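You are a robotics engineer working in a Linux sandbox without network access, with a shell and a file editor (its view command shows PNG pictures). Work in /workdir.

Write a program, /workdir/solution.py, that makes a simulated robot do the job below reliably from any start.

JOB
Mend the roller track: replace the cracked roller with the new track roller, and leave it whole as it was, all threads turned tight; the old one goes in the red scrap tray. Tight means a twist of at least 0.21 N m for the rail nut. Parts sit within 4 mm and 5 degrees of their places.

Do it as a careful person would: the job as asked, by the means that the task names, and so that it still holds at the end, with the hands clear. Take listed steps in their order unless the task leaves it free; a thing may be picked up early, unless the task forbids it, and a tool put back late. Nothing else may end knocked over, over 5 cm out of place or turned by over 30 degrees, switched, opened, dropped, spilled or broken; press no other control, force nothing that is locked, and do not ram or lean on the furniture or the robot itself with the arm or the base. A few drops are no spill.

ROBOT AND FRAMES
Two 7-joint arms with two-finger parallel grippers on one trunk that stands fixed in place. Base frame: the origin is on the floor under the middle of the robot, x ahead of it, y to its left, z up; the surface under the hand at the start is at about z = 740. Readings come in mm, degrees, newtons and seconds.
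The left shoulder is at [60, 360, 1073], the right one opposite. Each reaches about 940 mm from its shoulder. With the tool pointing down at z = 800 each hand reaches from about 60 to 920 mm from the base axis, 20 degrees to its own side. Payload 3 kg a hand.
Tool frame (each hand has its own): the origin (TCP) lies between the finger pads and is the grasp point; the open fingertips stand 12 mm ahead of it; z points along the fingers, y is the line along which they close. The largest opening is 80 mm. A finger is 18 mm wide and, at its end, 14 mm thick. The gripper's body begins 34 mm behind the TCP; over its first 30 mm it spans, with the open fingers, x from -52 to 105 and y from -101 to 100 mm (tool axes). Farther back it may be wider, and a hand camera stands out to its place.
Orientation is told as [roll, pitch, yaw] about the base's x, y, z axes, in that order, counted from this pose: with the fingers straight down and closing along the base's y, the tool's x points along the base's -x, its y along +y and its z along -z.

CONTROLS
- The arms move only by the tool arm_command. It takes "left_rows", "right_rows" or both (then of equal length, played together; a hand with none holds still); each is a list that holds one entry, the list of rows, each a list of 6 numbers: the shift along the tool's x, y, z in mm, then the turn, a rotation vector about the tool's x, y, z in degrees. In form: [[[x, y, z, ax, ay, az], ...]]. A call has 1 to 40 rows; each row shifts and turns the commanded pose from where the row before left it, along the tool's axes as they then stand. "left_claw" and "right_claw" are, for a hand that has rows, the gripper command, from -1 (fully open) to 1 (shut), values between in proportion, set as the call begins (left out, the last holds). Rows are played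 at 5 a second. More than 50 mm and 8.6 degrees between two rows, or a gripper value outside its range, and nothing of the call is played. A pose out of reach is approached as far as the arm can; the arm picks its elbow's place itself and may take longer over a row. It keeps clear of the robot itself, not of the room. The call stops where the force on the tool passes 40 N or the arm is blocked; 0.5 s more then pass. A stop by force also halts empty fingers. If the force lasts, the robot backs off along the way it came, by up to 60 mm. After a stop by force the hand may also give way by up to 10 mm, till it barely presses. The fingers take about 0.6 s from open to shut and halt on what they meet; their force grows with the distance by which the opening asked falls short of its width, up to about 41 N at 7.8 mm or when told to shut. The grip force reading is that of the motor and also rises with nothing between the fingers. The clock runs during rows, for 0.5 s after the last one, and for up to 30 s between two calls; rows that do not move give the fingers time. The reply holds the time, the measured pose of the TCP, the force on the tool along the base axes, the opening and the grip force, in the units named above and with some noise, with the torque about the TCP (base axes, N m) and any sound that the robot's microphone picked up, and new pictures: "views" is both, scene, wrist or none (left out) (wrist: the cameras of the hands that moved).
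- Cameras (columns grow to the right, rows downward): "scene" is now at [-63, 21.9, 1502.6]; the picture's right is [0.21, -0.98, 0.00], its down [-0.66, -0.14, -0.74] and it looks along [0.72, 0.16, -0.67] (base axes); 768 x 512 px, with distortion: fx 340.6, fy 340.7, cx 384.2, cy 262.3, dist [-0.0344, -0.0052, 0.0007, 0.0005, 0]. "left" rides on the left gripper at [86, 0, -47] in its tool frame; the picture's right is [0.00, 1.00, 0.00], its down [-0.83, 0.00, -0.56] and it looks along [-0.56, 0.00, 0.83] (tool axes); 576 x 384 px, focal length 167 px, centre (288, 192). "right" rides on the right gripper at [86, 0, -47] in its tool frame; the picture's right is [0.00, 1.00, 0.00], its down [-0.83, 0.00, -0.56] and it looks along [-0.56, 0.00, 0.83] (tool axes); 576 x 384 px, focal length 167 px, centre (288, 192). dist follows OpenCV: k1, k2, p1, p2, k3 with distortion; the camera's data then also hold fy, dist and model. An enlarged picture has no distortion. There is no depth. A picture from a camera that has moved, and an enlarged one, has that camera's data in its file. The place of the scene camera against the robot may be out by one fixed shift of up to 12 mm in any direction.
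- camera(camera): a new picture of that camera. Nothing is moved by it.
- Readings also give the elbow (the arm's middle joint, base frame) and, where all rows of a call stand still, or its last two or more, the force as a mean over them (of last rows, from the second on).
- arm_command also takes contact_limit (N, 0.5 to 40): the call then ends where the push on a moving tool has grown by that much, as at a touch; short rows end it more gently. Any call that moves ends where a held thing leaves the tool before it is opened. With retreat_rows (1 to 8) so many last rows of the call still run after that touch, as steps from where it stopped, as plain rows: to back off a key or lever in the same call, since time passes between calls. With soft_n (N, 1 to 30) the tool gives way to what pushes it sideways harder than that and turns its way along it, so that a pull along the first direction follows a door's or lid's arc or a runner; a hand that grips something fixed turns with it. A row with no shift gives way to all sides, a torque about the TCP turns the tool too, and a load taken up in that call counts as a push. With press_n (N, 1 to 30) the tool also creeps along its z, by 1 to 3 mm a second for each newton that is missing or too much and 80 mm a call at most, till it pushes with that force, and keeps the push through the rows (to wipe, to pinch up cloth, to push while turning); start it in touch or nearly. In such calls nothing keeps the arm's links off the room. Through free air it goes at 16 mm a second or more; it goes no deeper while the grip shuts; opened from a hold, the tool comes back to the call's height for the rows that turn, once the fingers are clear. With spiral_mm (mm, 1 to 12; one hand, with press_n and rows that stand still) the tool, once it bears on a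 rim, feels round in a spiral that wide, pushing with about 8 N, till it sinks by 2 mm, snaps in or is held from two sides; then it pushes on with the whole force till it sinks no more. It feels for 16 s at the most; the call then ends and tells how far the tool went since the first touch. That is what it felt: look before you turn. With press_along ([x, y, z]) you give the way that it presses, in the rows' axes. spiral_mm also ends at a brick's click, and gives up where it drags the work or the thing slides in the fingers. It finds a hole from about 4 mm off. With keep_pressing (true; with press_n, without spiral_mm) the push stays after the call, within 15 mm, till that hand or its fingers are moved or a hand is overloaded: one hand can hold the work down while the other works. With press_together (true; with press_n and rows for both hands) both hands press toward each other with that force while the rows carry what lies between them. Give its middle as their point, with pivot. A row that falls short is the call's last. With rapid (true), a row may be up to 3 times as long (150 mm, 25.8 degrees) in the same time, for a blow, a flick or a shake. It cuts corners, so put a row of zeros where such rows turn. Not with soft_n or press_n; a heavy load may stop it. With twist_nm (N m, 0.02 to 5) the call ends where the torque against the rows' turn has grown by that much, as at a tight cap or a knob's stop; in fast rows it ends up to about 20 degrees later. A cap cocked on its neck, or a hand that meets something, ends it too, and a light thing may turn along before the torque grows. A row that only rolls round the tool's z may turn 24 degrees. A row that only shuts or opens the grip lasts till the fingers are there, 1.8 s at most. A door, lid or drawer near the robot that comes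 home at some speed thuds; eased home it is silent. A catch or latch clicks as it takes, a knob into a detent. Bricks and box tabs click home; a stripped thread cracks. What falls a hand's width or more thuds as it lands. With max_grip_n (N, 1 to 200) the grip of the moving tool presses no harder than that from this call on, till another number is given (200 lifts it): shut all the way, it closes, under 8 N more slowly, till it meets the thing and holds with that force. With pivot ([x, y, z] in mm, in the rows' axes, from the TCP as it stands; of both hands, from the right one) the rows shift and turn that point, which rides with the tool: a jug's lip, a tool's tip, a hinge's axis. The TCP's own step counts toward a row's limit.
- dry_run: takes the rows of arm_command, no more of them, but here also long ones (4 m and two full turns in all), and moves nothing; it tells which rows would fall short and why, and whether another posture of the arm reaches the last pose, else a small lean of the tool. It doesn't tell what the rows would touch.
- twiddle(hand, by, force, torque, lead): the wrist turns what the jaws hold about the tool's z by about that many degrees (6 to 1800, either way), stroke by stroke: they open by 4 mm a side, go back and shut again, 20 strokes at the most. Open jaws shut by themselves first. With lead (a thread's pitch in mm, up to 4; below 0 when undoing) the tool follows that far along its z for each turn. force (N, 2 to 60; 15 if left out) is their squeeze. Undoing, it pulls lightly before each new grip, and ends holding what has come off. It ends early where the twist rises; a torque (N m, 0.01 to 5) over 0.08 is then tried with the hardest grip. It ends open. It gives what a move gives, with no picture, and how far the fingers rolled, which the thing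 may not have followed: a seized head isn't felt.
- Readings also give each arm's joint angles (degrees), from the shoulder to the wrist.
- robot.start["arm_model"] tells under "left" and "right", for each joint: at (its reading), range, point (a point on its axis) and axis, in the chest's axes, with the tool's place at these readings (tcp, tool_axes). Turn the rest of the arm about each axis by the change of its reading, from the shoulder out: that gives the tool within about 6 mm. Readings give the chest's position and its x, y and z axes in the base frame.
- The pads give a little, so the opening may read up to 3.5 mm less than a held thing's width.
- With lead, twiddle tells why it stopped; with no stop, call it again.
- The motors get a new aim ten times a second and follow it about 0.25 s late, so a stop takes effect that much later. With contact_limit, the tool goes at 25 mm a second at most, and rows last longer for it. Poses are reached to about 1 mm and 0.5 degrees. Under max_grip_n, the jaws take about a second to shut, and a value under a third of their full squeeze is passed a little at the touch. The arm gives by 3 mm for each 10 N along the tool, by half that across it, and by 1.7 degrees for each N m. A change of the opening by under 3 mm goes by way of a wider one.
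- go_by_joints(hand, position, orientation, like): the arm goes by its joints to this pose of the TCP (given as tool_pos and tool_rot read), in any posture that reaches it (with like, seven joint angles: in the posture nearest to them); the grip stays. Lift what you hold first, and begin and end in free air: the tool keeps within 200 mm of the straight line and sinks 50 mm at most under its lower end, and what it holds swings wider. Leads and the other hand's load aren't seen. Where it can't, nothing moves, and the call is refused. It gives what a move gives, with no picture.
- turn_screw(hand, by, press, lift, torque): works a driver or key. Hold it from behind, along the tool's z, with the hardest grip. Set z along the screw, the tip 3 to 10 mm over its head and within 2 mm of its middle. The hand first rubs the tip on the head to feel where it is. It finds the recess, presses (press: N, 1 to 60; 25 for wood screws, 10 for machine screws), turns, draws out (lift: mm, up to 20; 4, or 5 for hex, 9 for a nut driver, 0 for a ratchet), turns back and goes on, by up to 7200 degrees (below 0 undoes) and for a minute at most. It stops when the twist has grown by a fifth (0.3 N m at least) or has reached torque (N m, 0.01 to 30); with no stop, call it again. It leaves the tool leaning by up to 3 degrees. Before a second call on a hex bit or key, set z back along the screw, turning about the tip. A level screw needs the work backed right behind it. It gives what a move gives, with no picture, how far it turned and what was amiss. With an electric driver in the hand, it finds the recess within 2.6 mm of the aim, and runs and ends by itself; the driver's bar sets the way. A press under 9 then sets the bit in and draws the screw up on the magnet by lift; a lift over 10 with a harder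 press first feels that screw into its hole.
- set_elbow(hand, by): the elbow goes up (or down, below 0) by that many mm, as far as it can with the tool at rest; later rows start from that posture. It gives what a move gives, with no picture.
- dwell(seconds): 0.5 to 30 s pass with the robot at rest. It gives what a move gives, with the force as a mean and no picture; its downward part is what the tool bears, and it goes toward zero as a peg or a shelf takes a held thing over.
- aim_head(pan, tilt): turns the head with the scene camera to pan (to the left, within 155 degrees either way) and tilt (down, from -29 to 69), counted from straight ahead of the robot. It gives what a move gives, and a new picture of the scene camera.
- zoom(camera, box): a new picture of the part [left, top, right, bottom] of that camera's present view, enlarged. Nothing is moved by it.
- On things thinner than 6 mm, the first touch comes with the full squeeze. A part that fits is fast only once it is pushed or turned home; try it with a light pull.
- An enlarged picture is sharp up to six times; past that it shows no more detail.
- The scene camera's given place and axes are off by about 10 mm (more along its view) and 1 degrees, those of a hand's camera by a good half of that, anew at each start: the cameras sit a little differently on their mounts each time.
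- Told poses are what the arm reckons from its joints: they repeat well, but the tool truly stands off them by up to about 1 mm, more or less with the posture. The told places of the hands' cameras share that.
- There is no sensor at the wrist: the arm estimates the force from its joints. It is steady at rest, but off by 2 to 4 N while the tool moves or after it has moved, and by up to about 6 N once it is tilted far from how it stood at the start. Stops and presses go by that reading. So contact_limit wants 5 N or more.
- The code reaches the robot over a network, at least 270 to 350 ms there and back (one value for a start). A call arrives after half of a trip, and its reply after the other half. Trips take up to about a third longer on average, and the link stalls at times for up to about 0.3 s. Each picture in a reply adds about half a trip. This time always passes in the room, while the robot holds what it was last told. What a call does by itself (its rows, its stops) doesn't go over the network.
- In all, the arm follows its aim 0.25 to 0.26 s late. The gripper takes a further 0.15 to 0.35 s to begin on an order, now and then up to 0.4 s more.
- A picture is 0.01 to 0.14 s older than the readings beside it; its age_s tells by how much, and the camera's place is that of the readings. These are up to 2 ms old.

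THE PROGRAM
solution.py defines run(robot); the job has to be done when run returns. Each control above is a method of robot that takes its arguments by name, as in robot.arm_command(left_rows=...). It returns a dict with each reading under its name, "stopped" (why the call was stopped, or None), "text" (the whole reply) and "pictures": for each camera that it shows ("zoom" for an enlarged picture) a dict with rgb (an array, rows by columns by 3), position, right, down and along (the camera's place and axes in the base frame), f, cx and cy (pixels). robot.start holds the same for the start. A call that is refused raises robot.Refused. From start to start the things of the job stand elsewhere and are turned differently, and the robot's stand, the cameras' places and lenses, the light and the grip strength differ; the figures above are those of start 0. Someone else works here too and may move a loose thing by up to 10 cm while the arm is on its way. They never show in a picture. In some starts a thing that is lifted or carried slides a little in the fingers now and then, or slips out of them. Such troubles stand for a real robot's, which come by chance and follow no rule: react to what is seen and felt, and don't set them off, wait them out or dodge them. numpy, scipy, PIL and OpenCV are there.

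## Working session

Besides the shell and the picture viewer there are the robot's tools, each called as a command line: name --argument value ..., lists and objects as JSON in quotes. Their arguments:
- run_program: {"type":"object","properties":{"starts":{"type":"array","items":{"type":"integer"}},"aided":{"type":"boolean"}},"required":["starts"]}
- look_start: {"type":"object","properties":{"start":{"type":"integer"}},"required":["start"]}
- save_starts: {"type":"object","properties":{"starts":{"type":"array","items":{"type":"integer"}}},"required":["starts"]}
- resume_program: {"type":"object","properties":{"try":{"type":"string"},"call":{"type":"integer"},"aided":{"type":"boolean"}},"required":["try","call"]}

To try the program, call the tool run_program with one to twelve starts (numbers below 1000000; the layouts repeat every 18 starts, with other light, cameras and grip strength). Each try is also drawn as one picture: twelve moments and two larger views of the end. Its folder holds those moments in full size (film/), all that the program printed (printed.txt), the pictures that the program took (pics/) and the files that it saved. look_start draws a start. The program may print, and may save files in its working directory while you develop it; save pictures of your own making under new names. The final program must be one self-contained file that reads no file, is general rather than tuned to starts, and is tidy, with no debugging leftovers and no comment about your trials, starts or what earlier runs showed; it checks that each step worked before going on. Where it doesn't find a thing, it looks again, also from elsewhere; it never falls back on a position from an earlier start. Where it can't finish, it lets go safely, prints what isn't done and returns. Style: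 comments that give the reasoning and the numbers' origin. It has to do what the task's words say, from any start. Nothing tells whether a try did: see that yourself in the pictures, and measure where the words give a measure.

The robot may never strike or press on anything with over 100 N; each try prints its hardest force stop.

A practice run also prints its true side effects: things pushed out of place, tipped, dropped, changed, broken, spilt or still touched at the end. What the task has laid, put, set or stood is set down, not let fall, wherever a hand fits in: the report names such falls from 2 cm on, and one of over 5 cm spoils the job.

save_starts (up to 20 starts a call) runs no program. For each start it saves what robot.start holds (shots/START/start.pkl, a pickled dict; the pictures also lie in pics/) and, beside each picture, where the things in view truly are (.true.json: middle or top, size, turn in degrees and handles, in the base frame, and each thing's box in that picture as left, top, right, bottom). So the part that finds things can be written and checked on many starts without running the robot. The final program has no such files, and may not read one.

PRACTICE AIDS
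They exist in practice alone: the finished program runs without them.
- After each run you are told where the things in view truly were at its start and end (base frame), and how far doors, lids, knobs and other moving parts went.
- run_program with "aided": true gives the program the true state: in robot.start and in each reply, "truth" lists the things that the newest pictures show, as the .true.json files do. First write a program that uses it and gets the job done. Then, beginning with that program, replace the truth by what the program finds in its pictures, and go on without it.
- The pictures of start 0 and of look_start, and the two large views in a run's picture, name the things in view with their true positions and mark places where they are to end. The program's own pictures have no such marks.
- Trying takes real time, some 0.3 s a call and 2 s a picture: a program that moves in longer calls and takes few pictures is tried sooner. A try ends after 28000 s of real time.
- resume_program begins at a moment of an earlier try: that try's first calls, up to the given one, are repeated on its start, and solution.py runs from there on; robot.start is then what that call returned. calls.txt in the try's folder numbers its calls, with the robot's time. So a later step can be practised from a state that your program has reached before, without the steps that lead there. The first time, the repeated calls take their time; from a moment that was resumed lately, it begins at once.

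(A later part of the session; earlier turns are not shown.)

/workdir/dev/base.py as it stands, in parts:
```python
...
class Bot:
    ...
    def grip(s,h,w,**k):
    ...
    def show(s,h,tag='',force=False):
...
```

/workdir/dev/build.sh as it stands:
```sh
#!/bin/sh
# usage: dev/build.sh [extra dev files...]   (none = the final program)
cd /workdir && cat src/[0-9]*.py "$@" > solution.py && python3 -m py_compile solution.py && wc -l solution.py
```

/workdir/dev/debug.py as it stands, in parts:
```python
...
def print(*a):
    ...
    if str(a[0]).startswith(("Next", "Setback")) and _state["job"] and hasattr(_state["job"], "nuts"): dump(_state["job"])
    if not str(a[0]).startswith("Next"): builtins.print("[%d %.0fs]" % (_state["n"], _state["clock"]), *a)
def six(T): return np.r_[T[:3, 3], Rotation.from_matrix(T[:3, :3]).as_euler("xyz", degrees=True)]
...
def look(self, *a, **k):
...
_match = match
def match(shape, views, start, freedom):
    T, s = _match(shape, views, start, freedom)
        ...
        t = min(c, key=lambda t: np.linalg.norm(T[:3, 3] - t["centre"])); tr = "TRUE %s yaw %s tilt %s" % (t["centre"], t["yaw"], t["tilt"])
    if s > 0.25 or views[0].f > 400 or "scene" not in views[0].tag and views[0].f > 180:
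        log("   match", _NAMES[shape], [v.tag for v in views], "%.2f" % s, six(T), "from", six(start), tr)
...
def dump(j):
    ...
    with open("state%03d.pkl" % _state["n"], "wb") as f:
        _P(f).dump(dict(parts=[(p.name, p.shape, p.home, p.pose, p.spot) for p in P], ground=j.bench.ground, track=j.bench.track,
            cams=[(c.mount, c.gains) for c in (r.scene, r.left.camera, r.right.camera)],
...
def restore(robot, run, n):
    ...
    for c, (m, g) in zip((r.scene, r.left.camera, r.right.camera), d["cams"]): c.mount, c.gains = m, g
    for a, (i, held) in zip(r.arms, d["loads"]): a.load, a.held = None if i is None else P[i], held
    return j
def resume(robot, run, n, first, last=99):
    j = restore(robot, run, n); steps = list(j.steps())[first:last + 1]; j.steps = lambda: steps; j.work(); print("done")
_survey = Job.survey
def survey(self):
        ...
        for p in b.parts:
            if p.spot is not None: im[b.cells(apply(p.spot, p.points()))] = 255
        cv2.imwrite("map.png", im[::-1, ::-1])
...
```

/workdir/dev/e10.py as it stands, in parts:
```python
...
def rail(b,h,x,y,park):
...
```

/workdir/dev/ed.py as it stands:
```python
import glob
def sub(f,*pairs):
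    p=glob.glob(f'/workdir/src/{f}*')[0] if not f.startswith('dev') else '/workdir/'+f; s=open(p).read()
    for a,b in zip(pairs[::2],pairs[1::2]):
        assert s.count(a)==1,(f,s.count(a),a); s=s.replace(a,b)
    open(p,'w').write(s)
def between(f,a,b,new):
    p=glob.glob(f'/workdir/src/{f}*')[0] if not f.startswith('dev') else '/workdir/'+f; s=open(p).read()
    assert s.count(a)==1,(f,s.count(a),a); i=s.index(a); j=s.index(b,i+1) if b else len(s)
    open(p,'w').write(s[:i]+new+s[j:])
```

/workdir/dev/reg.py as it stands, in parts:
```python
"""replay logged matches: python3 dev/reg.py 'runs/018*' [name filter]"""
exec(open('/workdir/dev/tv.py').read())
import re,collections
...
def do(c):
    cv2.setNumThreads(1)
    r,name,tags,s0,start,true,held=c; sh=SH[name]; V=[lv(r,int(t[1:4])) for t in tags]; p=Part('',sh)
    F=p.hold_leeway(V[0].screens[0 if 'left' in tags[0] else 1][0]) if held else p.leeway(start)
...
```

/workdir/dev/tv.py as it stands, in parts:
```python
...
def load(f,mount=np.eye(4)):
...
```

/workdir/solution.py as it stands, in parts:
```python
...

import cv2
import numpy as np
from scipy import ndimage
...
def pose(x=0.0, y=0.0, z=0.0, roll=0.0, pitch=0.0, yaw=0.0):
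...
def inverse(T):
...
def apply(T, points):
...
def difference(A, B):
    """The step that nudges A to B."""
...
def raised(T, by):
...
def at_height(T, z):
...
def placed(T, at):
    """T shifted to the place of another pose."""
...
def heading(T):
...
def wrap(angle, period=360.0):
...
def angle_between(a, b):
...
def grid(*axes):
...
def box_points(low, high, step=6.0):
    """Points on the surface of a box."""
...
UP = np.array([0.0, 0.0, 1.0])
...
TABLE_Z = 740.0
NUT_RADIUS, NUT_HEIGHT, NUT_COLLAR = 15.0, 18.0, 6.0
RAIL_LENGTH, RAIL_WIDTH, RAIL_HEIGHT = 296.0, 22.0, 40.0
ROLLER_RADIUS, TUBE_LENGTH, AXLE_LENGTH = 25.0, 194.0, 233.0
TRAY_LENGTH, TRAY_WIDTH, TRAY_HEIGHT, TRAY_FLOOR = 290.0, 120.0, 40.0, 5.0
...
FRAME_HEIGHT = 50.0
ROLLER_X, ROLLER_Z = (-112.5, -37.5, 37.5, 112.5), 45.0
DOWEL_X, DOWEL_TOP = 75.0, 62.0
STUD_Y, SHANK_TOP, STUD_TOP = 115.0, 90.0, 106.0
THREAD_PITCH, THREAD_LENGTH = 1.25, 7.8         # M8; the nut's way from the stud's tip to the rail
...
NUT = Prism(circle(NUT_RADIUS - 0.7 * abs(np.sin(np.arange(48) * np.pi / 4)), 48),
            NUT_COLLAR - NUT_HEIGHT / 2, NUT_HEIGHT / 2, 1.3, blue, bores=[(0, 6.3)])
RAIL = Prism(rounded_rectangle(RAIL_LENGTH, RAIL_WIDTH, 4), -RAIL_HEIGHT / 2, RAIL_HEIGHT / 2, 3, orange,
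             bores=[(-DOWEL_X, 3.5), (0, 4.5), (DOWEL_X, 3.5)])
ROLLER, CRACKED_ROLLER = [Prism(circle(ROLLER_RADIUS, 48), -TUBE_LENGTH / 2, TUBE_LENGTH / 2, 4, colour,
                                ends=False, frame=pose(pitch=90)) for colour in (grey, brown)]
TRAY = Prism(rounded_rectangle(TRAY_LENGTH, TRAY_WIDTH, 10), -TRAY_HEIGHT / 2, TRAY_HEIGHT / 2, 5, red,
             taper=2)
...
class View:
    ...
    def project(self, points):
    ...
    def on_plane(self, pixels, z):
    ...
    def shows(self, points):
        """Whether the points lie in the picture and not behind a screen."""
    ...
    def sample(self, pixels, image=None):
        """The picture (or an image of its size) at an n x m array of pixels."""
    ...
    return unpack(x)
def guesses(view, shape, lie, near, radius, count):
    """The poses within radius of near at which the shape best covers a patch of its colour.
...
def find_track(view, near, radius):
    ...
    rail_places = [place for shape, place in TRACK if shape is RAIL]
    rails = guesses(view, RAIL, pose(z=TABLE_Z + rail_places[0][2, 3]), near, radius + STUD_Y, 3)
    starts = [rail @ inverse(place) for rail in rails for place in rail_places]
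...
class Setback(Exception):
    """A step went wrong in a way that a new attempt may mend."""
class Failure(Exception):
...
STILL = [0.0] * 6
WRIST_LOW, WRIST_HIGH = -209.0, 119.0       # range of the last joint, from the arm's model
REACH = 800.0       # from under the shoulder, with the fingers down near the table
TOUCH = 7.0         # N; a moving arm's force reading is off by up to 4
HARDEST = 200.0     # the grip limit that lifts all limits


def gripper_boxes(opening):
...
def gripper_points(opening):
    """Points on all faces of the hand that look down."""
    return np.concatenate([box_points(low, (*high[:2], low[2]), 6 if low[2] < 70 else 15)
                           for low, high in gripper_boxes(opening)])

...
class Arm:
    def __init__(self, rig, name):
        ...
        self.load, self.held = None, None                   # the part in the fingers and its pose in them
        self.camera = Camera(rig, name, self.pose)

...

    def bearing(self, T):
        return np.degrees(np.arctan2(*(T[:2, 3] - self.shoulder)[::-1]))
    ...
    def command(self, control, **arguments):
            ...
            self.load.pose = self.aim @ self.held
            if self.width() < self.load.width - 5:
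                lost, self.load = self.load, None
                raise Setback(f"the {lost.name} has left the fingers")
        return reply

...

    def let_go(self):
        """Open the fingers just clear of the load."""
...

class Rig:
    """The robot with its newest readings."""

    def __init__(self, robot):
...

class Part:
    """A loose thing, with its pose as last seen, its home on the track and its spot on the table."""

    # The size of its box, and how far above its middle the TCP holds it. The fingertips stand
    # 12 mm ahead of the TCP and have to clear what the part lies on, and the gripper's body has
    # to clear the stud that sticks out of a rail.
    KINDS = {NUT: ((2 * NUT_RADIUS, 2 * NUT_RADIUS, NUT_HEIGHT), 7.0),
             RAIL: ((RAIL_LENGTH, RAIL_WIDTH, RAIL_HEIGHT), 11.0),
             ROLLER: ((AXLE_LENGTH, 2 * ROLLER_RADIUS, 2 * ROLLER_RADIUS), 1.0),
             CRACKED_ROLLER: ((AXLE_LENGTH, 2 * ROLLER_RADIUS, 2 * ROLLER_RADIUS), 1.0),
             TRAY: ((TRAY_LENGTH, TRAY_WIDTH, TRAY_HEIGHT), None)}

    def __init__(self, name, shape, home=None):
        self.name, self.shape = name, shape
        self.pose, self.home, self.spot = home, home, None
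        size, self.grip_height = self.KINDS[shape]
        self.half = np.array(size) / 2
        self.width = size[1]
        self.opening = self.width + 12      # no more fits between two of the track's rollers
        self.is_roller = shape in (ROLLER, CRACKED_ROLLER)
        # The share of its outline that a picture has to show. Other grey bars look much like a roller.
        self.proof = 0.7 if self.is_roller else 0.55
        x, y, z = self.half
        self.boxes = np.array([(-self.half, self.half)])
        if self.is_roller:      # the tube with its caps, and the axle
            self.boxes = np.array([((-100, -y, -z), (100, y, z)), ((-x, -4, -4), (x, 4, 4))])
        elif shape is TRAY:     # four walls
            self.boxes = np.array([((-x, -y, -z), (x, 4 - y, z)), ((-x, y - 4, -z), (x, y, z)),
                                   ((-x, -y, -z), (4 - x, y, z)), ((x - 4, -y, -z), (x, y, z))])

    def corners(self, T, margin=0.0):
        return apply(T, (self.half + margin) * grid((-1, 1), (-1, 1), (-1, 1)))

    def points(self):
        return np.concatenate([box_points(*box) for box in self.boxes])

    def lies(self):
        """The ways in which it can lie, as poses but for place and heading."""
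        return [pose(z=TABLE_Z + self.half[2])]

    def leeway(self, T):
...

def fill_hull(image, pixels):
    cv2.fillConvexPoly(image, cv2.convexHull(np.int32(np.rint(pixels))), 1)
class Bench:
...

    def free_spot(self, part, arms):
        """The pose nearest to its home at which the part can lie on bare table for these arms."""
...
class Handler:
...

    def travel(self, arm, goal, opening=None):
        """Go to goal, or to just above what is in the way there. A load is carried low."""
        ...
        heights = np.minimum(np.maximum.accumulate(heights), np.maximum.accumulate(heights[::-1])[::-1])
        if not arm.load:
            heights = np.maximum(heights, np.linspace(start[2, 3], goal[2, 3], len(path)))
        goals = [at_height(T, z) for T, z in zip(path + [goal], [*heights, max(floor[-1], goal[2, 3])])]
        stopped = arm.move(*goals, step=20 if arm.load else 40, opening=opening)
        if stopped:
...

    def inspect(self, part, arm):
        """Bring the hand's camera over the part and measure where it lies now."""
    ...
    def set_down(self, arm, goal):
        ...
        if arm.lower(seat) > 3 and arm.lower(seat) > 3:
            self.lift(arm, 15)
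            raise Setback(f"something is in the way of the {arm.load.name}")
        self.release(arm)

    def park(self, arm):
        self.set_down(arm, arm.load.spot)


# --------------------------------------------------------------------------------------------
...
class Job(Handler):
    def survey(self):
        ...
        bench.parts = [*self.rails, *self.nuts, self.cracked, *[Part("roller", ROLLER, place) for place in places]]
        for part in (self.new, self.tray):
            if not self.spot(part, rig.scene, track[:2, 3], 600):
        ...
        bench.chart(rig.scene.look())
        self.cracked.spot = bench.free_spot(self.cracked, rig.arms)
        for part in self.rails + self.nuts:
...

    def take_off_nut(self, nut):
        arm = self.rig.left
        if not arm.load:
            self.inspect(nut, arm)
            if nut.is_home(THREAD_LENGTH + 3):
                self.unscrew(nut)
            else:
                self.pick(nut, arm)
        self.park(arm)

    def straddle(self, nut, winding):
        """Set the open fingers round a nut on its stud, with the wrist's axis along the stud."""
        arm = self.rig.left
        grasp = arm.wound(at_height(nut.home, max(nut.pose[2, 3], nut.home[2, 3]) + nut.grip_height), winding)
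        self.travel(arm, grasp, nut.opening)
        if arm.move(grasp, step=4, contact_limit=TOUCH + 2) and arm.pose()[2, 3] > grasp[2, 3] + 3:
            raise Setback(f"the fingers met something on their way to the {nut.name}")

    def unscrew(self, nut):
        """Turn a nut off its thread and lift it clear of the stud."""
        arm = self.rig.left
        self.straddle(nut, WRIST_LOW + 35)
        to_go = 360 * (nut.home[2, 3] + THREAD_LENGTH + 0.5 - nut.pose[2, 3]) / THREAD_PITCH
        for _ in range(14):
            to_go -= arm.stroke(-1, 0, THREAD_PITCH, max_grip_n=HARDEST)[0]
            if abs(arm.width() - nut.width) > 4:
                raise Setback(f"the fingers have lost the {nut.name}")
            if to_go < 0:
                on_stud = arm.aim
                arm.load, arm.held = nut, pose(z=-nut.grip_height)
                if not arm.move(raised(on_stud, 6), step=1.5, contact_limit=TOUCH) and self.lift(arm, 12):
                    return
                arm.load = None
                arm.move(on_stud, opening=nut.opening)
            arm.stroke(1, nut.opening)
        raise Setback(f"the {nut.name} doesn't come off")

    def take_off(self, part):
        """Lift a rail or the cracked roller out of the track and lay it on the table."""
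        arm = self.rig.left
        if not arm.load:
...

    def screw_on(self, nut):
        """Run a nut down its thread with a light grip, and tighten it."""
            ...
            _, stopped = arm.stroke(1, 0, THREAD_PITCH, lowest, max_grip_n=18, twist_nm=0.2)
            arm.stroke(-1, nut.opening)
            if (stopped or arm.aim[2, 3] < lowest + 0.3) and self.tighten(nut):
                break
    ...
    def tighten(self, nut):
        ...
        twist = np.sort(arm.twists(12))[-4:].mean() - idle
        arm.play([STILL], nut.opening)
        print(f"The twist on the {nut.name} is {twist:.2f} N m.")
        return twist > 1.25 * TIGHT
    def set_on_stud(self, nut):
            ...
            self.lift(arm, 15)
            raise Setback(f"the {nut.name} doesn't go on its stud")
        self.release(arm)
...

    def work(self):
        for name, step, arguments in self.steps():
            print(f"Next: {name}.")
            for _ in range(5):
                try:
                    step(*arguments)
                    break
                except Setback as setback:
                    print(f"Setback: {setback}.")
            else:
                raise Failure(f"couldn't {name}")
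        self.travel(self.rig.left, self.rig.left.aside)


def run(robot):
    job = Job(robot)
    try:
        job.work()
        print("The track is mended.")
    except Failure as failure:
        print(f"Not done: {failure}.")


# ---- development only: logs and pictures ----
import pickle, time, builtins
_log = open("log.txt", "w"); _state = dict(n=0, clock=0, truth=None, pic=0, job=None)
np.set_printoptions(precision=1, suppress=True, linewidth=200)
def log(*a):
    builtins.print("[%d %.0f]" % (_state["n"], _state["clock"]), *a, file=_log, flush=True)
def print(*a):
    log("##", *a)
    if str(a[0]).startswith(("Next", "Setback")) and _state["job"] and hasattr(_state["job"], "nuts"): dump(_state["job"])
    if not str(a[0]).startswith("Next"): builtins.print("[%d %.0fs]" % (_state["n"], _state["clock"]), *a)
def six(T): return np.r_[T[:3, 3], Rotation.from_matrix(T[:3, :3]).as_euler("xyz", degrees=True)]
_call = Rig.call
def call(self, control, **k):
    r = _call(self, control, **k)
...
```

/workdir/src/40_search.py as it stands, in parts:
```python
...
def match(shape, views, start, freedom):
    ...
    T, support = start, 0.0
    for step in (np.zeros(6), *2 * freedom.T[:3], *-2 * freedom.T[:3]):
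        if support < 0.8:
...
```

```bash
cd /workdir && mkdir -p bak && cp -r src bak/src_022 && cat > /tmp/e.py <<'EOF'
import sys; sys.path.insert(0,'/workdir/dev')
from ed import *
between('40','def guesses(','def match(','''def colour_map(view, shape, z):
    """How far each pixel has the shape's colour; 0.3, for undecided, where height z is hidden."""
    pixels = grid(np.arange(1, view.size[1], 3), np.arange(1, view.size[0], 3))[:, ::-1]
    in_sight = np.uint8(view.shows(view.on_plane(pixels, z))).reshape((view.size[1] + 1) // 3, -1)
    in_sight = cv2.erode(cv2.resize(in_sight, view.size.tolist()), np.ones((3, 3)))
    return np.float32(np.where(in_sight, shape.colour(cv2.GaussianBlur(view.rgb, (0, 0), 1)), 0.3))


def coverage(view, patch, shape, centres, axes):
    """For the shape at each centre: the colour within it, less that beside it and past its ends."""
    across = np.cross(axes[:, 0], view.eye - centres)
    across /= np.linalg.norm(across, axis=1, keepdims=True)
    breadth = abs(across @ axes @ shape.anchors.T).max(1, keepdims=True)

    def colour(along, aside):
        points = np.stack([centres + a * axes[:, 0] + sign * aside * across for a in along for sign in (-1, 1)], 1)
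        return view.sample(view.project(points), patch).mean(1)

    stations, end = shape.half[0] * np.linspace(-0.85, 0.85, 7), shape.half[0] + shape.half[2]
    return colour(stations, 0.6 * breadth) - 0.7 * colour(stations[::2], breadth + 6) - 0.3 * colour((-end, end), 0)


def guesses(views, shape, lies, near, radius):
    """The poses within radius of near at which the shape covers a patch of its colour, best first.

    Each of lies is a pose of the shape but for its place on the table and its heading."""
    patches = [(view, colour_map(view, shape, max(lie[2, 3] for lie in lies))) for view in views]
    span = np.arange(-radius, radius + 1, 6.0)
    yaws = np.arange(-90, 90, np.degrees(9 / shape.half[0]))
    table = np.zeros((0, 6))        # score, centre, heading, lie
    for index, lie in enumerate(lies):
        centres = grid(near[0] + span, near[1] + span, [lie[2, 3]]).reshape(len(span), -1, 3)
        centres = centres[np.mean([view.sample(view.project(centres), patch) for view, patch in patches], 0) > 0.5]
        centres = centres[::len(centres) * len(lies) // 30000 + 1]
        if len(centres):
            scores = np.mean([[coverage(view, patch, shape, centres, (pose(yaw=yaw) @ lie)[:3, :3]) for yaw in yaws]
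                              for view, patch in patches], 0)
            table = np.r_[table, np.c_[scores.max(0), centres, yaws[scores.argmax(0)], [index] * len(centres)]]
    while len(table := table[table[:, 0] > 0.2]):
        _, x, y, _, yaw, index = table[table[:, 0].argmax()]
        T = pose(x, y, yaw=yaw) @ lies[int(index)]
        yield T
        table[(abs(apply(inverse(T), table[:, 1:4])) < shape.half + 6).all(1), 0] = 0


''')
sub('40','''    for step in (np.zeros(6), *2 * freedom.T[:3], *-2 * freedom.T[:3]):''','''    asides = [size * freedom[:, i] for size, i in grid((1, -1, 2, -2, 3, -3), (0, 1, 2)) if i == 0 or abs(size) == 3]
    for step in (np.zeros(6), *asides):''',
'''guesses(view, RAIL, pose(z=TABLE_Z + rail_places[0][2, 3]), near, radius + STUD_Y, 3)''','''islice(guesses([view], RAIL, [pose(z=TABLE_Z + rail_places[0][2, 3])], near, radius + STUD_Y), 3)''')
sub('00','import cv2\n','from itertools import islice\n\nimport cv2\n')

sub('50','''    """Points on all faces of the hand that look down."""
    return np.concatenate([box_points(low, (*high[:2], low[2]), 6 if low[2] < 70 else 15)
                           for low, high in gripper_boxes(opening)])''','''    return np.concatenate([box_points(low, high, 7 if low[2] < 70 else 20) for low, high in gripper_boxes(opening)])''',
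'''        self.camera = Camera(rig, name, self.pose)''','''        self.span = None                                    # the opening at which it was gripped
        self.camera = Camera(rig, name, self.pose)''',
'''    def bearing(self, T):''','''    def within_reach(self, T):
        """T, drawn toward or away from the shoulder to where the arm moves with ease."""
        stretch = self.stretch(T)
        return pose(*(T[:2, 3] - self.shoulder) * (np.clip(stretch, NEAREST, REACH - 60) / stretch - 1)) @ T

    def bearing(self, T):''',
'''REACH = 800.0       # from under the shoulder, with the fingers down near the table''','''NEAREST, REACH = 330.0, 800.0               # from under the shoulder, with the fingers down near the table''',
'''            if self.width() < self.load.width - 5:
                lost, self.load = self.load, None
                raise Setback(f"the {lost.name} has left the fingers")
''','''            if self.width() < self.span - 7:
                part, self.load = self.load, None
                part.lost = True
                raise Setback(f"the {part.name} has left the fingers")
''')
between('50','    def let_go(','\n\nclass Rig','''    def grip(self, part, width):
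        """Close the fingers on a part that is so wide between them."""
        self.play([STILL] * 4, opening=0, max_grip_n=HARDEST)
        self.span = self.width()
        if abs(self.span - width) > 4:      # the pads give by up to 3.5 mm
            self.play([STILL], width + PLAY)
            raise Setback(f"the fingers missed the {part.name}")
        self.note_hold(part, part.pose)

    def note_hold(self, part, T):
        """Take the part as held at about T. The pads square it up, and a bar's two ends are alike."""
        local = inverse(self.pose()) @ T
        pitch = np.arctan2(local[0, 2], local[2, 2]) if part.shape is NUT else np.arctan(-local[2, 0] / local[0, 0])
        roll = 90 if self.span > 2 * part.half[1] + 9 else 0        # a rail on its side
        self.load, self.held = part, pose(local[0, 3], 0, local[2, 3], roll, np.degrees(pitch))
        part.pose = self.pose() @ self.held

    def holds_squarely(self):
        """Whether the load is held well enough to be fitted: upright, and not by its far end."""
        return angle_between(self.held[:3, 2], UP) < 10 and abs(self.held[0, 3]) < 0.6 * self.load.half[0]

    def let_go(self):
        """Open the fingers just clear of the load."""
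        self.load = None
        self.play([STILL], self.span + PLAY)
''')
sub('50','''HARDEST = 200.0     # the grip limit that lifts all limits
''','''HARDEST = 200.0     # the grip limit that lifts all limits
PLAY = 12.0         # by which open fingers are wider than a part; no more fits between the track's rollers
''')

between('60','class Part:','def fill_hull','''class Part:
    """A loose thing, with its pose as last seen, its home on the track and its spot on the table."""

    # The size of its box, and how far above its middle the TCP holds it. The fingertips stand
    # 12 mm ahead of the TCP and have to clear what the part lies on, and the gripper's body has
    # to clear the stud that sticks out of a rail.
    KINDS = {NUT: ((2 * NUT_RADIUS, 2 * NUT_RADIUS, NUT_HEIGHT), 7.0),
             RAIL: ((RAIL_LENGTH, RAIL_WIDTH, RAIL_HEIGHT), 11.0),
             ROLLER: ((AXLE_LENGTH, 2 * ROLLER_RADIUS, 2 * ROLLER_RADIUS), 1.0),
             CRACKED_ROLLER: ((AXLE_LENGTH, 2 * ROLLER_RADIUS, 2 * ROLLER_RADIUS), 1.0),
             TRAY: ((TRAY_LENGTH, TRAY_WIDTH, TRAY_HEIGHT), None)}

    def __init__(self, name, shape, home=None):
        self.name, self.shape = name, shape
        self.pose, self.home, self.spot = home, home, None
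        self.lost = False       # whether it has left the fingers since it was last seen
        size, self.grip_height = self.KINDS[shape]
        self.half = np.array(size) / 2
        self.is_roller = shape in (ROLLER, CRACKED_ROLLER)
        # The share of its outline that a picture has to show. Other grey bars look much like a roller.
        self.proof = 0.7 if shape is ROLLER else 0.6
        x, y, z = self.half
        self.boxes = np.array([(-self.half, self.half)])
        if self.is_roller:      # the tube with its caps, rounded in three steps, and the axle
            halves = np.array([(100, y, 13), (100, 21.5, 20), (100, 15, z), (x, 4, 4)])
            self.boxes = np.stack([-halves, halves], 1)
        elif shape is TRAY:     # four walls
            self.boxes = np.array([((-x, -y, -z), (x, 4 - y, z)), ((-x, y - 4, -z), (x, y, z)),
                                   ((-x, -y, -z), (4 - x, y, z)), ((x - 4, -y, -z), (x, y, z))])
        self.points = np.concatenate([box_points(*box, 8) for box in self.boxes])

    def corners(self, T, margin=0.0):
        return apply(T, (self.half + margin) * grid((-1, 1), (-1, 1), (-1, 1)))

    def tilt(self):
        return angle_between(self.pose[:3, 2], UP)

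    def is_fallen_rail(self):
        return self.shape is RAIL and self.tilt() > 45

    def width(self):
        return RAIL_HEIGHT if self.is_fallen_rail() else 2 * self.half[1]

    def opening(self):
        return self.width() + PLAY

    def lying(self, T):
        """T, raised or lowered till the part touches the table."""
        return raised(T, TABLE_Z - self.corners(T)[:, 2].min())

    def lies(self):
        """The ways in which it can lie on the table, as poses but for place and heading."""
        rolls = {NUT: (0, 90, -90, 180), RAIL: (0, 90)}.get(self.shape, [0])
        return [self.lying(pose(roll=roll)) for roll in rolls]

    def attitudes(self, T):
        """Poses at T's place that look alike from afar, and the leeway that spans their gaps."""
        if self.shape is NUT:
            turns = [(0, 0), (180, 0), *grid((45, 90, 135), range(0, 360, 45))]
            return [pose(*T[:3, 3], roll=roll, yaw=yaw) for roll, yaw in turns], leeway(4, 4, 4, 12, 12, 12)
        rolls = (0, 90) if self.shape is RAIL else [0]
        level = pose(*T[:3, 3], pitch=angle_between(T[:3, 0], UP) - 90, yaw=heading(T))
        return [level @ pose(roll=roll) for roll in rolls], leeway(10, 5, 6, 10 * (self.shape is RAIL), 3, 2, axes=level)

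    def leeway(self, T):
        """How far off a guess may be. Heights and tilts are all but fixed by what things lie on."""
        if self.shape is NUT:
            return np.c_[leeway(4, 4, 2), leeway(yaw=12, axes=T)]
        level = pose(yaw=heading(T))
        return leeway(10, 5, yaw=2, axes=level) if self.shape is TRAY else leeway(6, 4, 2, 0, 0.7, 2, axes=level)

    def hold_leeway(self, hand):
        """The same in the fingers, where it can only slide and turn between the pads."""
        slide, spin = (3, 12) if self.shape is NUT else (10, 0)
        return np.c_[leeway(x=slide, z=4, pitch=3, axes=hand), leeway(y=0.5, roll=0.3, yaw=0.3, axes=hand),
                     leeway(yaw=spin, axes=self.pose)]

    def seen_at(self, T):
        """Take a measured pose, without its noise in height and tilt if it is all but flat on the table."""
        flats = [pose(*T[:2, 3], yaw=heading(T)) @ lie for lie in self.lies()]
        self.pose = next((flat for flat in flats if abs(difference(flat, T)).max() < 3), T)
        self.lost = False

    def is_home(self, proud=2.5):
        """Whether it was last seen at its home, or up to so many mm straight above it.

        One end of a roller that misses its pocket lifts its middle by 4.5 mm."""
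        offset = self.pose[:3, 3] - self.home[:3, 3]
        askew = abs(wrap(angle_between(self.pose[:3, 0], self.home[:3, 0]), 180))
        return (np.linalg.norm(offset[:2]) < 4 and abs(offset[2]) < proud
                and (self.shape is NUT or askew < 3) and (self.is_roller or self.tilt() < 12))

    def grips(self):
        """The poses in which a hand could hold it as it lies, each with what speaks against it."""
        T = self.pose
        if self.shape is NUT:
            # A fallen nut is best taken with the camera lowered on the side of its top, since
            # the hand can pitch much farther the other way to stand it up.
            lobes = at_height(T @ pose(z=NUT_COLLAR / 2), T[2, 3])[:3, 3]
            behind = np.degrees(np.arctan2(-T[1, 2], -T[0, 2]))
            yaws = [(0, behind), (60, behind + 180)] if 20 < self.tilt() < 160 else grid([0], range(0, 360, 15))
            for cost, yaw in yaws:
                for pitch, lift in grid((PITCH_LOW, 0) if self.tilt() > 20 else [0], (0, 3)):
                    yield cost + pitch + 5 * lift, pose(*lobes, 0, pitch, yaw) @ pose(z=self.grip_height + lift)
            return
        middle, height = 0, self.grip_height
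        if self.is_fallen_rail():       # half of it is left to the other hand, which will stand it up
            T = max((T @ pose(yaw=turn) @ pose(roll=-90) for turn in (0, 180)), key=lambda F: F[2, 2])
            middle, height = -HANDS_APART / 2, 3
        # A round roller can be gripped with the hand leaning away from what is beside it, and a
        # flat-sided rail by its upper edge.
        leans, lifts = ((0, -7, 7, -14, 14), (0, 5)) if self.is_roller else ([0], (0, 4, 8, 11))
        for turn, shift, lean, lift in grid((0, 180), self.half[0] * np.linspace(-0.72, 0.72, 19), leans, lifts):
            yield (abs(shift - middle) + abs(lean) + 5 * lift + turn / 5 * (self.shape is RAIL),
                   T @ pose(yaw=turn) @ pose(shift, roll=lean) @ pose(z=height + lift + abs(lean) / 7))


''')
between('60','    def free_spot(',None,'''    def free_spot(self, part, arms, held=None):
        """A pose near its home at which the first of the arms can lay the part on bare table.

        Room is wanted all round, in case it falls over, rolls or is moved there."""
        held = pose(z=-part.grip_height) if held is None else held
        slant = np.degrees(np.arctan2(-held[2, 0], held[0, 0]))
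        lie = part.lying(pose(pitch=np.clip(20 - wrap(slant + 20), PITCH_LOW, PITCH_HIGH)) @ placed(held, np.eye(4)))
        relief = self.relief(part, 0)
        for other in self.parts:
            for T in (other.pose, other.spot):
                if other is not part and T is not None:
                    self.stamp(relief, other.corners(T))
        # The distances to anything, to what is too tall for the gripper's body, and to the table's edge.
        room, elbow_room, inland = [ndimage.distance_transform_edt(free) * self.CELL
                                    for free in (relief <= TABLE_Z, relief <= TABLE_Z + 55, self.table)]
        centres = self.places[::3, ::3].reshape(-1, 3)
        stretch = np.array([np.linalg.norm(centres[:, :2] - arm.shoulder, axis=1) for arm in arms])
        ease = np.minimum(stretch.min(0) - NEAREST, REACH - 30 - stretch.max(0))
        costs = (np.linalg.norm(centres - part.home[:3, 3], axis=1) + 2 * np.maximum(70 - ease, 0)
                 + 2 * np.maximum(130 - inland[self.cells(centres)], 0)
                 + 2 * np.maximum((90 if part.shape is NUT else 130) - elbow_room[self.cells(centres)], 0))
        centres, costs = centres[ease > 0], costs[ease > 0]
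        plan = np.r_[box_points(-part.half * (1, 1, 0), part.half * (1, 1, 0), 15),
                     grid([0], np.array([-1, 1]) * (part.opening() / 2 + 12), [0])]
        options = []
        for yaw in range(0, 360, 30):
            gap = room[self.cells(centres[:, None] + apply(pose(yaw=yaw), plan))].min(1)
            turn = abs(wrap(yaw - heading(part.home))) * (0.1 if part.shape is NUT else 0.5)
            cost = costs + turn + 5 * np.maximum(50 - gap, 0)
            options += [(c, *centre[:2], yaw) for c, centre in zip(cost[gap > 15], centres[gap > 15])]
        relief, points = ndimage.maximum_filter(relief, 7), gripper_points(part.opening())
        for _, x, y, yaw in sorted(options):
            spot = pose(x, y, yaw=yaw) @ lie
            hand = spot @ inverse(held)
            if arms[0].can_turn_to(hand) and self.headroom(relief, hand, points) >= min(
                    2, apply(hand, points)[:, 2].min() - TABLE_Z):
                return spot
        raise Failure(f"there is no room on the table for the {part.name}")

    def grasp(self, part, arm):
        """The best pose of the hand round a part. The maps err on the safe side, so where they
        leave no room, the pose that comes nearest to fitting is tried by feel."""
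        if part.is_home() and part.shape is not NUT:
            return raised(placed(part.home, part.pose), part.grip_height)
        relief, points = self.relief(part, 4), gripper_points(part.opening())
        options = [(cost + abs(arm.winding(T) + 45) / 20 + 100 * max(1.5 - self.headroom(relief, T, points), 0), T)
                   for cost, T in part.grips() if arm.can_turn_to(T)]
        return min(options, key=lambda option: option[0])[1]


''')
sub('50','''NEAREST, REACH''','''PITCH_LOW, PITCH_HIGH = -20.0, 58.0         # near the table, till the camera or the wrist would touch it
HANDS_APART = 76.0                          # where both hold one rail; a gripper's body is 52 thick
NEAREST, REACH''') if False else None
sub('50','''TOUCH = 7.0 ''','''PITCH_LOW, PITCH_HIGH = -20.0, 58.0         # near the table, till the camera or the wrist would touch it
HANDS_APART = 76.0  # where both hold one rail; a gripper's body is 52 thick
TOUCH = 7.0 ''')

between('70','    def travel(',None,'''    def route(self, arm, goal, opening):
        """Poses that lead over all that is in the way to goal, or to just above what stands there.

        A load goes straight up first, and gets more clearance, as it may slide in the fingers."""
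        points, clearance = gripper_points(opening), 10
        if arm.load:
            points, clearance = np.r_[points, apply(arm.held, arm.load.points)], 22
        relief, start, routes = self.bench.relief(arm.load, 12), arm.aim, []
        # Close to something tall, the hand may have to shift before it turns, or to go round it.
        inward = pose(*(0.35 * (start[:2, 3] + goal[:2, 3]) + 0.3 * arm.shoulder))
        for turn_at in (None, start, goal, inward):
            corners = [start, goal] if turn_at is None else [start, placed(start, turn_at), placed(goal, turn_at), goal]
            path = [at_height(start, 0)]
            for corner in corners[1:]:
                path += arm.way(path[-1], at_height(corner, 0), 15)[1:]
            floor = np.array([clearance - self.bench.headroom(relief, T, points) for T in path])
            routes.append((floor.max() + len(path), path, floor))
        _, path, floor = min(routes, key=lambda route: route[0])
        heights = ndimage.maximum_filter1d(floor, 3)
        ahead, behind = np.maximum.accumulate(heights[::-1])[::-1], np.maximum.accumulate(heights)
        slope = np.linspace(start[2, 3], goal[2, 3], len(path))
        heights = np.maximum(ahead if arm.load else np.minimum(ahead, behind), slope)
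        return [at_height(T, z) for T, z in zip(path + [goal], [*heights, max(floor[-1], goal[2, 3])])]

    def travel(self, arm, goal, opening=None):
        goals = self.route(arm, goal, max(arm.width(), opening or 0))
        if arm.move(*goals, step=20 if arm.load else 40, opening=opening):
            raise Setback(f"the {arm.name} arm was stopped on its way")

    def make_way(self, arm):
        if abs(difference(arm.aim, arm.aside)).max() > 5:
            self.travel(arm, arm.aside)

    def candidates(self, part, views, near, radius):
        """The few poses at which whole views seem to show the part, best first. It takes more
        than one view to tell the height of a part that lies on or against other things."""
        bench, starts = self.bench, []
        relief = bench.relief(part, 0)
        propped = grid(range(0, 101, 10), range(-18, 19, 9)) if len(views) > 1 else [(0, 0)]
        for lie in part.lies():
            lies = [placed(pose(pitch=pitch) @ lie, raised(lie, z)) for z, pitch in propped]
            starts += islice((T for T in guesses(views, part.shape, lies, near, radius)
                              if bench.table[bench.cells(T[:3, 3])] and bench.headroom(relief, T, part.points) < 20), 6)
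        if len(views) > 1 and part.home is not None:
            starts.append(part.home)
        if len(views) > 1 and part.is_roller:       # grey on grey, between two of the track's rollers
            starts += [bench.track @ pose(x, 0, ROLLER_Z + 33, yaw=-90) for x in np.convolve(ROLLER_X, (0.5, 0.5), "valid")]
        found = [match(part.shape, views, T, part.attitudes(T)[1] if len(views) > 1 else 1.4 * part.leeway(T))
                 for T in starts]
        return [T for T, support in sorted(found, key=lambda fitted: -fitted[1])[:3] if support > 0.3]

    @staticmethod
    def accept(part, fits):
        """Take the best of some fits as the part's pose, if it is good enough."""
        T, support = max(fits, key=lambda fitted: fitted[1], default=(None, 0.0))
        if support > part.proof:
            part.seen_at(T)
        return support > part.proof

    def confirm(self, part, camera, *poses):
        """Look closely for the part at each of the poses."""
        screens, margin = self.bench.screens(part), 2 * part.half[1]
        return self.accept(part, [match(part.shape, [camera.look(part.corners(T, margin), screens)], T, part.leeway(T))
                                  for T in poses])

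    def overlook(self, part):
        """Where on the whole table the scene camera seems to show the part."""
        view = self.rig.scene.look(screens=self.bench.screens(part))
        return self.candidates(part, [view], self.bench.track[:2, 3], 650)

    def circle(self, part, arm, T, points=None):
        """Views of a place from three sides."""
        views = []
        for winding in sorted((-150, -45, 60), reverse=bool(arm.winding(arm.aim) > -45)):
            station = arm.within_reach(arm.wound(at_height(T, TABLE_Z + 230), winding) @ pose(-50))
            self.travel(arm, arm.wound(station, winding))
            views.append(arm.camera.look(points, self.bench.screens(part)))
        return views

    def leads(self, part, arm):
        """Where a missing part may be: by where it was, as seen from the head, and all over the table."""
        if part.pose is not None:
            yield from self.candidates(part, self.circle(part, arm, part.pose), part.pose[:2, 3], 220)
            self.make_way(arm)
            yield from self.overlook(part)
        for x, y in ((450, 500), (700, 450), (700, 100), (450, 150), (500, -150)):
            near = (x, arm.side * y)
            yield from self.candidates(part, self.circle(part, arm, pose(*near)), near, 260)

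    def search(self, part, arm):
        """Find a part that isn't where it was, however it lies now."""
        print(f"Looking for the {part.name}.")
        before = part.pose
        for lead in self.leads(part, arm):
            views = self.circle(part, arm, lead, part.corners(lead, 30))
            starts, freedom = part.attitudes(lead)
            if self.accept(part, [match(part.shape, views, T, freedom) for T in starts]):
                # A rail's top and underside look alike, but it falls over toward its top.
                if part.is_fallen_rail() and part.pose[:2, 2] @ difference(before, part.pose)[:2] < 0:
                    part.pose = part.pose @ pose(pitch=180)
                return
        raise Failure(f"the {part.name} is nowhere to be seen")

    def inspect(self, part, arm):
        """Bring the hand's camera over the part and measure where it lies now."""
        for _ in range(5):
            if part.lost:
                self.search(part, arm)
            if arm.stretch(part.pose) > REACH + 15:
                return
            before = part.pose
            self.travel(arm, raised(self.bench.grasp(part, arm), 60), part.opening())
            part.lost = not self.confirm(part, arm.camera, before)
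            if not part.lost and np.linalg.norm(part.pose[:3, 3] - before[:3, 3]) < 10:
                return
        raise Setback(f"the {part.name} doesn't stay where it is seen")

    def reach_round(self, part, arm, grasp):
        """Bring the open fingers down round a part, by feel."""
        above = at_height(grasp, max(arm.aim[2, 3], grasp[2, 3]))
        arm.move(above, at_height(grasp, min(above[2, 3], grasp[2, 3] + 45)), step=15)
        if arm.move(grasp, step=4, contact_limit=TOUCH + 2) and arm.pose()[2, 3] > grasp[2, 3] + 3:
            raise Setback(f"the fingers met something on their way to the {part.name}")

    def pick(self, part, arm):
        """Close the fingers on a part, wherever it is now. If it is too far, the other hand brings it."""
        self.inspect(part, arm)
        if arm.stretch(part.pose) > REACH + 15:
            other = self.rig.right if arm is self.rig.left else self.rig.left
            if other.stretch(part.pose) > REACH:
                raise Failure(f"the {part.name} lies out of reach")
            self.make_way(arm)
            self.pick(part, other)
            self.pass_on(other)
            self.inspect(part, arm)
        self.reach_round(part, arm, self.bench.grasp(part, arm))
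        arm.grip(part, part.width())

    def fetch(self, part, arm):
        """Get a part into the fingers the right way up, by as many new grips as it takes."""
        for other in self.rig.arms:
            if other is not arm:
                self.pass_on(other)
        for _ in range(5):
            if not arm.load:
                self.pick(part, arm)
            if arm.holds_squarely():
                return
            if part.is_fallen_rail() and abs(arm.held[0, 3] - HANDS_APART / 2) < 20:
                self.stand_up(part)
            else:
                self.park(arm)
        raise Setback(f"the {part.name} can't be gripped squarely")

    def stand_up(self, rail):
        """Stand up a rail that the left hand holds on its side. A hand can't roll by a quarter
        turn near the table, so both meet in the air, each leaning 45 degrees to its own side."""
        left, right = self.rig.arms
        meeting = pose(430, 0, TABLE_Z + 260)
        self.present(left, meeting @ pose(roll=90))
        left.move(meeting @ pose(roll=45) @ inverse(left.held))
        self.check_hold(left)
        grasp = rail.pose @ pose(HANDS_APART - left.held[0, 3], 0, rail.grip_height, yaw=180)
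        self.travel(right, grasp @ pose(z=150), RAIL_WIDTH + 2 * PLAY)
        if right.move(grasp, step=5, contact_limit=2 * TOUCH):
            right.move(grasp @ pose(z=150))
            raise Setback(f"the right hand met something on its way to the {rail.name}")
        try:
            right.grip(rail, RAIL_WIDTH)
            left.let_go()
        finally:
            free = right if left.load else left
            free.move(free.aim @ pose(z=150), step=15)
        self.make_way(left)
        self.pass_on(right)

    def check_hold(self, arm):
        """Measure how the load sits in the fingers."""
        part = arm.load
        arm.command("dwell", seconds=0.5)
        # A roller's ends are out of sight of the hand that holds it.
        cameras = [arm.camera, self.rig.scene] if part.is_roller else [arm.camera]
        views = [camera.look(part.corners(part.pose, 30), self.bench.screens(part)) for camera in cameras]
        T, support = match(part.shape, views, part.pose, part.hold_leeway(arm.pose()))
        if support > 0.3:
            arm.note_hold(part, T)

    def present(self, arm, goal):
        """Carry the load to above goal; returns the hand's pose that puts it at goal."""
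        part, start = arm.load, arm.aim
        top = self.route(arm, goal @ inverse(arm.held), arm.width())[0]
        if top[2, 3] > start[2, 3] + 1 and arm.move(top, step=4, contact_limit=2 * TOUCH):
            arm.lower(start)
            self.release(arm)
            raise Setback(f"the {part.name} sticks")
        self.check_hold(arm)
        self.travel(arm, goal @ inverse(arm.held))
        self.check_hold(arm)
        seat = goal @ inverse(arm.held)
        arm.move(at_height(seat, arm.aim[2, 3]), step=8)
        return seat

    @staticmethod
    def release(arm):
        arm.let_go()
        arm.move(raised(arm.aim, 45), step=12)

    def set_down(self, arm, seat):
        """Lower the load and let go, if it comes to rest with the hand at seat."""
        if arm.lower(seat) > 5 and arm.lower(seat) > 5:
            return False
        self.release(arm)
        return True

    def park(self, arm, *others):
        """Lay the load on the table, where the other arms given can reach it too."""
        part = arm.load
        part.spot = self.bench.free_spot(part, [arm, *others], arm.held)
        if not self.set_down(arm, self.present(arm, part.spot)):
            self.bench.stamp(self.bench.ground, part.corners(part.spot))
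            raise Setback(f"something is in the way of the {part.name}")

    def pass_on(self, arm):
        """Leave the table, and the load if there is one, to the other arm."""
        if arm.load:
            self.park(arm, *self.rig.arms)
        self.make_way(arm)


''')

between('80','    def take_off_nut(','    def screw_on(','''    def take_off_nut(self, nut):
        arm = self.rig.left
        if not arm.load:
            self.inspect(nut, arm)
            if nut.is_home(THREAD_LENGTH + 3):
                self.unscrew(nut)
            else:
                self.pick(nut, arm)
        self.park(arm)

    def straddle(self, nut, winding):
        """Set the open fingers round a nut on its stud, with the wrist's axis along the stud."""
        arm = self.rig.left
        grasp = arm.wound(at_height(nut.home, max(nut.pose[2, 3], nut.home[2, 3]) + nut.grip_height), winding)
        self.travel(arm, grasp, nut.opening())
        self.reach_round(nut, arm, grasp)

    def unscrew(self, nut):
        """Turn a nut off its thread, till it follows a light pull."""
        arm = self.rig.left
        self.straddle(nut, WRIST_LOW + 35)
        to_go = 360 * (nut.home[2, 3] + THREAD_LENGTH + 0.5 - nut.pose[2, 3]) / THREAD_PITCH
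        for _ in range(14):
            to_go -= arm.stroke(-1, 0, THREAD_PITCH * (to_go > 0), max_grip_n=HARDEST)[0]
            if abs(arm.width() - nut.width()) > 4:
                arm.play([STILL], nut.opening())
                raise Setback(f"the fingers have lost the {nut.name}")
            if to_go < 0:
                on_stud, arm.span = arm.aim, arm.width()
                arm.note_hold(nut, raised(arm.pose(), -nut.grip_height))
                if not arm.move(raised(on_stud, 6), step=1.5, contact_limit=TOUCH):
                    return
                arm.let_go()
                arm.move(on_stud)
            arm.stroke(1, nut.opening())
        raise Setback(f"the {nut.name} doesn't come off")

    def take_off(self, part):
        """Lift a rail or the cracked roller out of the track and lay it on the table."""
        arm = self.rig.left
        self.pass_on(self.rig.right)
        if not arm.load:
            self.pick(part, arm)
        if part.is_roller:
            self.pass_on(arm)
        else:
            self.park(arm)

    def is_scrapped(self, roller):
        """Whether the roller was last seen within the tray's walls, down on its floor."""
        ends = apply(inverse(self.tray.pose) @ roller.pose, [(-TUBE_LENGTH / 2, 0, 0), (TUBE_LENGTH / 2, 0, 0)])
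        return (abs(ends) < self.tray.half).all()

    def scrap(self, roller):
        """Lay the cracked roller in the tray with the right hand."""
        arm, tray = self.rig.right, self.tray
        if roller.lost:
            self.search(roller, arm)
        if arm.load or not self.is_scrapped(roller):
            self.fetch(roller, arm)
            before = tray.pose
            bed = before @ pose(z=TRAY_FLOOR + ROLLER_RADIUS - TRAY_HEIGHT / 2)
            seat = self.present(arm, min((bed, bed @ pose(yaw=180)), key=lambda T: abs(arm.winding(T) + 45)))
            if not self.confirm(tray, self.rig.scene, before):
                self.park(arm)
                self.make_way(arm)
                self.locate(tray, arm)
            if not arm.load or abs(difference(before, tray.pose)).max() > 10:
                raise Setback("the scrap tray isn't where it was")
            if not self.set_down(arm, seat):
                raise Setback("the cracked roller doesn't go into the tray")
            self.inspect(roller, arm)
            if not self.is_scrapped(roller):
                raise Setback("the cracked roller isn't in the tray")
        self.make_way(arm)

    def put_back(self, part):
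        """Fit the new roller or a rail, and see that it sits."""
        arm = self.rig.left
        self.fetch(part, arm)
        seat = self.present(arm, part.home)
        if not arm.holds_squarely():
            raise Setback(f"the {part.name} has slid in the fingers")
        proud = arm.lower(seat)
        for _ in range(5):
            if proud < 2:
                break
            if part.is_roller:
                arm.play([STILL] * 3, press_n=7, spiral_mm=6)
            elif proud > DOWEL_TOP - FRAME_HEIGHT + 10:     # on the stud's tip, or on the step to its shank
                arm.play([STILL] * 3, press_n=8, spiral_mm=4 if proud > SHANK_TOP - FRAME_HEIGHT + 8 else 2)
            else:                                           # on the dowels: swing about the stud
                arm.play([[0, 0, 0, 0, 0, turn] for turn in [0.4] * 7 + [-0.4] * 14 + [0.4] * 7], press_n=6,
                         pivot=[-float(arm.held[0, 3]), 0.0, 0.0])
            proud = arm.pose()[2, 3] - seat[2, 3]
        self.check_hold(arm)
        if not part.is_home():
            raise Setback(f"the {part.name} doesn't go home")
        self.release(arm)
        part.spot = None
        self.inspect(part, arm)
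        if not part.is_home():
            raise Setback(f"the {part.name} doesn't sit")

''')
sub('80','''            arm.stroke(-1, nut.opening)
            if (stopped''','''            arm.stroke(-1, nut.opening())
            if (stopped''','''        arm.play([STILL], nut.opening)
        print(''','''        arm.play([STILL], nut.opening())
        print(''',
'''        if not arm.load:
            self.pick(nut, arm)
        seat = self.present(arm, arm.wound(raised(nut.home, THREAD_LENGTH), 45), NUT_HEIGHT / 2 + 5)
''','''        self.fetch(nut, arm)
        seat = self.present(arm, arm.wound(raised(nut.home, THREAD_LENGTH), 45))
        if not arm.holds_squarely():
            raise Setback(f"the {nut.name} has slid in the fingers")
''','''            self.lift(arm, 15)
            raise Setback(f"the {nut.name} doesn't go on''','''            raise Setback(f"the {nut.name} doesn't go on''',
'''        if not arm.load:
            self.inspect(nut, arm)
        if arm.load or not nut''','''        if nut.lost:
            self.search(nut, arm)
        if arm.load or not nut''',
'''        self.release(arm)
        self.inspect(nut, arm)
''','''        self.release(arm)
        nut.spot = None
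        self.inspect(nut, arm)
        if not nut.is_home(THREAD_LENGTH + 3):
            raise Setback(f"the {nut.name} doesn't stay on its stud")
''')
between('80','        for part in (self.new, self.tray):','        self.cracked.spot = ','''        whole = rig.scene.look()
        bench.chart(whole)
        for part, arm in ((self.new, rig.left), (self.tray, rig.right)):
            self.locate(part, arm)
            bench.parts.append(part)
        bench.chart(whole)
''')
sub('70','''    def inspect(self''','''    def locate(self, part, arm):
        """Find a part with the scene camera while the arms are aside, or else with this arm's camera."""
        if not self.confirm(part, self.rig.scene, *self.overlook(part)):
            self.search(part, arm)
            self.make_way(arm)

    def inspect(self''')
between('80','    def work(',None,'''    def work(self):
        for name, step, arguments in self.steps():
            print(f"Next: {name}.")
            for _ in range(6):
                try:
                    step(*arguments)
                    break
                except Setback as setback:
                    print(f"Setback: {setback}.")
            else:
                raise Failure(f"couldn't {name}")

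    def withdraw(self):
        """Lay down what the hands still hold, and take them clear."""
        for arm in self.rig.arms:
            with suppress(Setback, Failure):
                if arm.load:
                    self.park(arm)
            with suppress(Setback):
                if arm.load:
                    arm.lower(at_height(arm.aim, TABLE_Z))
                    self.release(arm)
            with suppress(Setback):
                arm.play([STILL], arm.width() + PLAY)
                self.make_way(arm)


def run(robot):
    job = Job(robot)
    try:
        job.work()
        print("The track is mended.")
    except Failure as failure:
        print(f"Not done: {failure}.")
    job.withdraw()
''')
sub('00','from itertools','from contextlib import suppress\nfrom itertools')
sub('dev/debug.py','p.points())','p.points)','''    if s > 0.25 or views[0].f > 400 or "scene" not in views[0].tag and views[0].f > 180:''','''    if s > 0.4 or len(views) < 3 and (views[0].f > 400 or "scene" not in views[0].tag and views[0].f > 180):''',
'''not str(a[0]).startswith("Next"): builtins''','''not str(a[0]).startswith("Next") and not ("twist" in a[0] and float(a[0].split()[-3]) < 0.24): builtins''')
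sub('dev/reg.py',"p=Part('',sh)","p=Part('',sh,start)")
EOF
python3 /tmp/e.py && dev/build.sh dev/debug.py && python3 -m pyflakes solution.py; ls runs/022_start35/state* runs/022_start22/state*; tail -3 runs/022_start35/calls.txt | cut -c1-200; sed -n 205,209p runs/022_start35/calls.txt | cut -c1-150
```

```text
runs/022_start22/state027.pkl
runs/022_start22/state057.pkl
runs/022_start22/state089.pkl
runs/022_start22/state098.pkl
runs/022_start35/state027.pkl
runs/022_start35/state057.pkl
runs/022_start35/state089.pkl
runs/022_start35/state104.pkl
runs/022_start35/state119.pkl
runs/022_start35/state136.pkl
runs/022_start35/state160.pkl
runs/022_start35/state181.pkl
runs/022_start35/state199.pkl
runs/022_start35/state207.pkl
runs/022_start35/state215.pkl
234 566.3 s zoom
235 566.9 s zoom
236 567.5 s zoom
205 514.4 s dwell
206 514.7 s zoom
207 517.5 s arm_command
208 518.9 s arm_command
209 519.2 s zoomTraceback (most recent call last):
  File "/tmp/e.py", line 52, in <module>
    sub('00','import cv2\n','from itertools import islice\n\nimport cv2\n')
    ~~~^^^^^^^^^^^^^^^^^^^^^^^^^^^^^^^^^^^^^^^^^^^^^^^^^^^^^^^^^^^^^^^^^^^^
  File "/workdir/dev/ed.py", line 5, in sub
    assert s.count(a)==1,(f,s.count(a),a); s=s.replace(a,b)
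           ^^^^^^^^^^^^^
AssertionError: ('00', 0, 'import cv2\n')
```

```bash
cd /workdir && cp bak/src_022/*.py src/ && sed -i "s/sub('00',/sub('10',/" /tmp/e.py && python3 /tmp/e.py && cat > /tmp/e2.py <<'EOF'
import sys; sys.path.insert(0,'/workdir/dev')
from ed import *
sub('dev/debug.py','''else P[i], held
''','''else P[i], held; a.span = a.width()
    for p, lost in zip(P, d.get("lost", [])): p.lost = lost
    j.bench.table = d["table"] if "table" in d else np.uint8(ndimage.binary_fill_holes(j.bench.ground <= TABLE_Z))
''','''track=j.bench.track,''','''track=j.bench.track, table=j.bench.table, lost=[p.lost for p in P],''',
'''def resume(robot, run, n, first, last=99):
    j = restore(robot, run, n); steps''','''def resume(robot, run, n, first, last=99, prepare=lambda j: None):
    j = restore(robot, run, n); prepare(j); steps''')
EOF
python3 /tmp/e2.py; cat > dev/x1.py <<'EOF'
def run(robot):
    def prep(j): j.rails[1].lost = True
    resume(robot, "022_start35", 207, 9, 9, prep)
EOF
dev/build.sh dev/debug.py dev/x1.py && python3 -m pyflakes solution.py
```

```text
1619 solution.py
python3.13: No module named pyflakes
```

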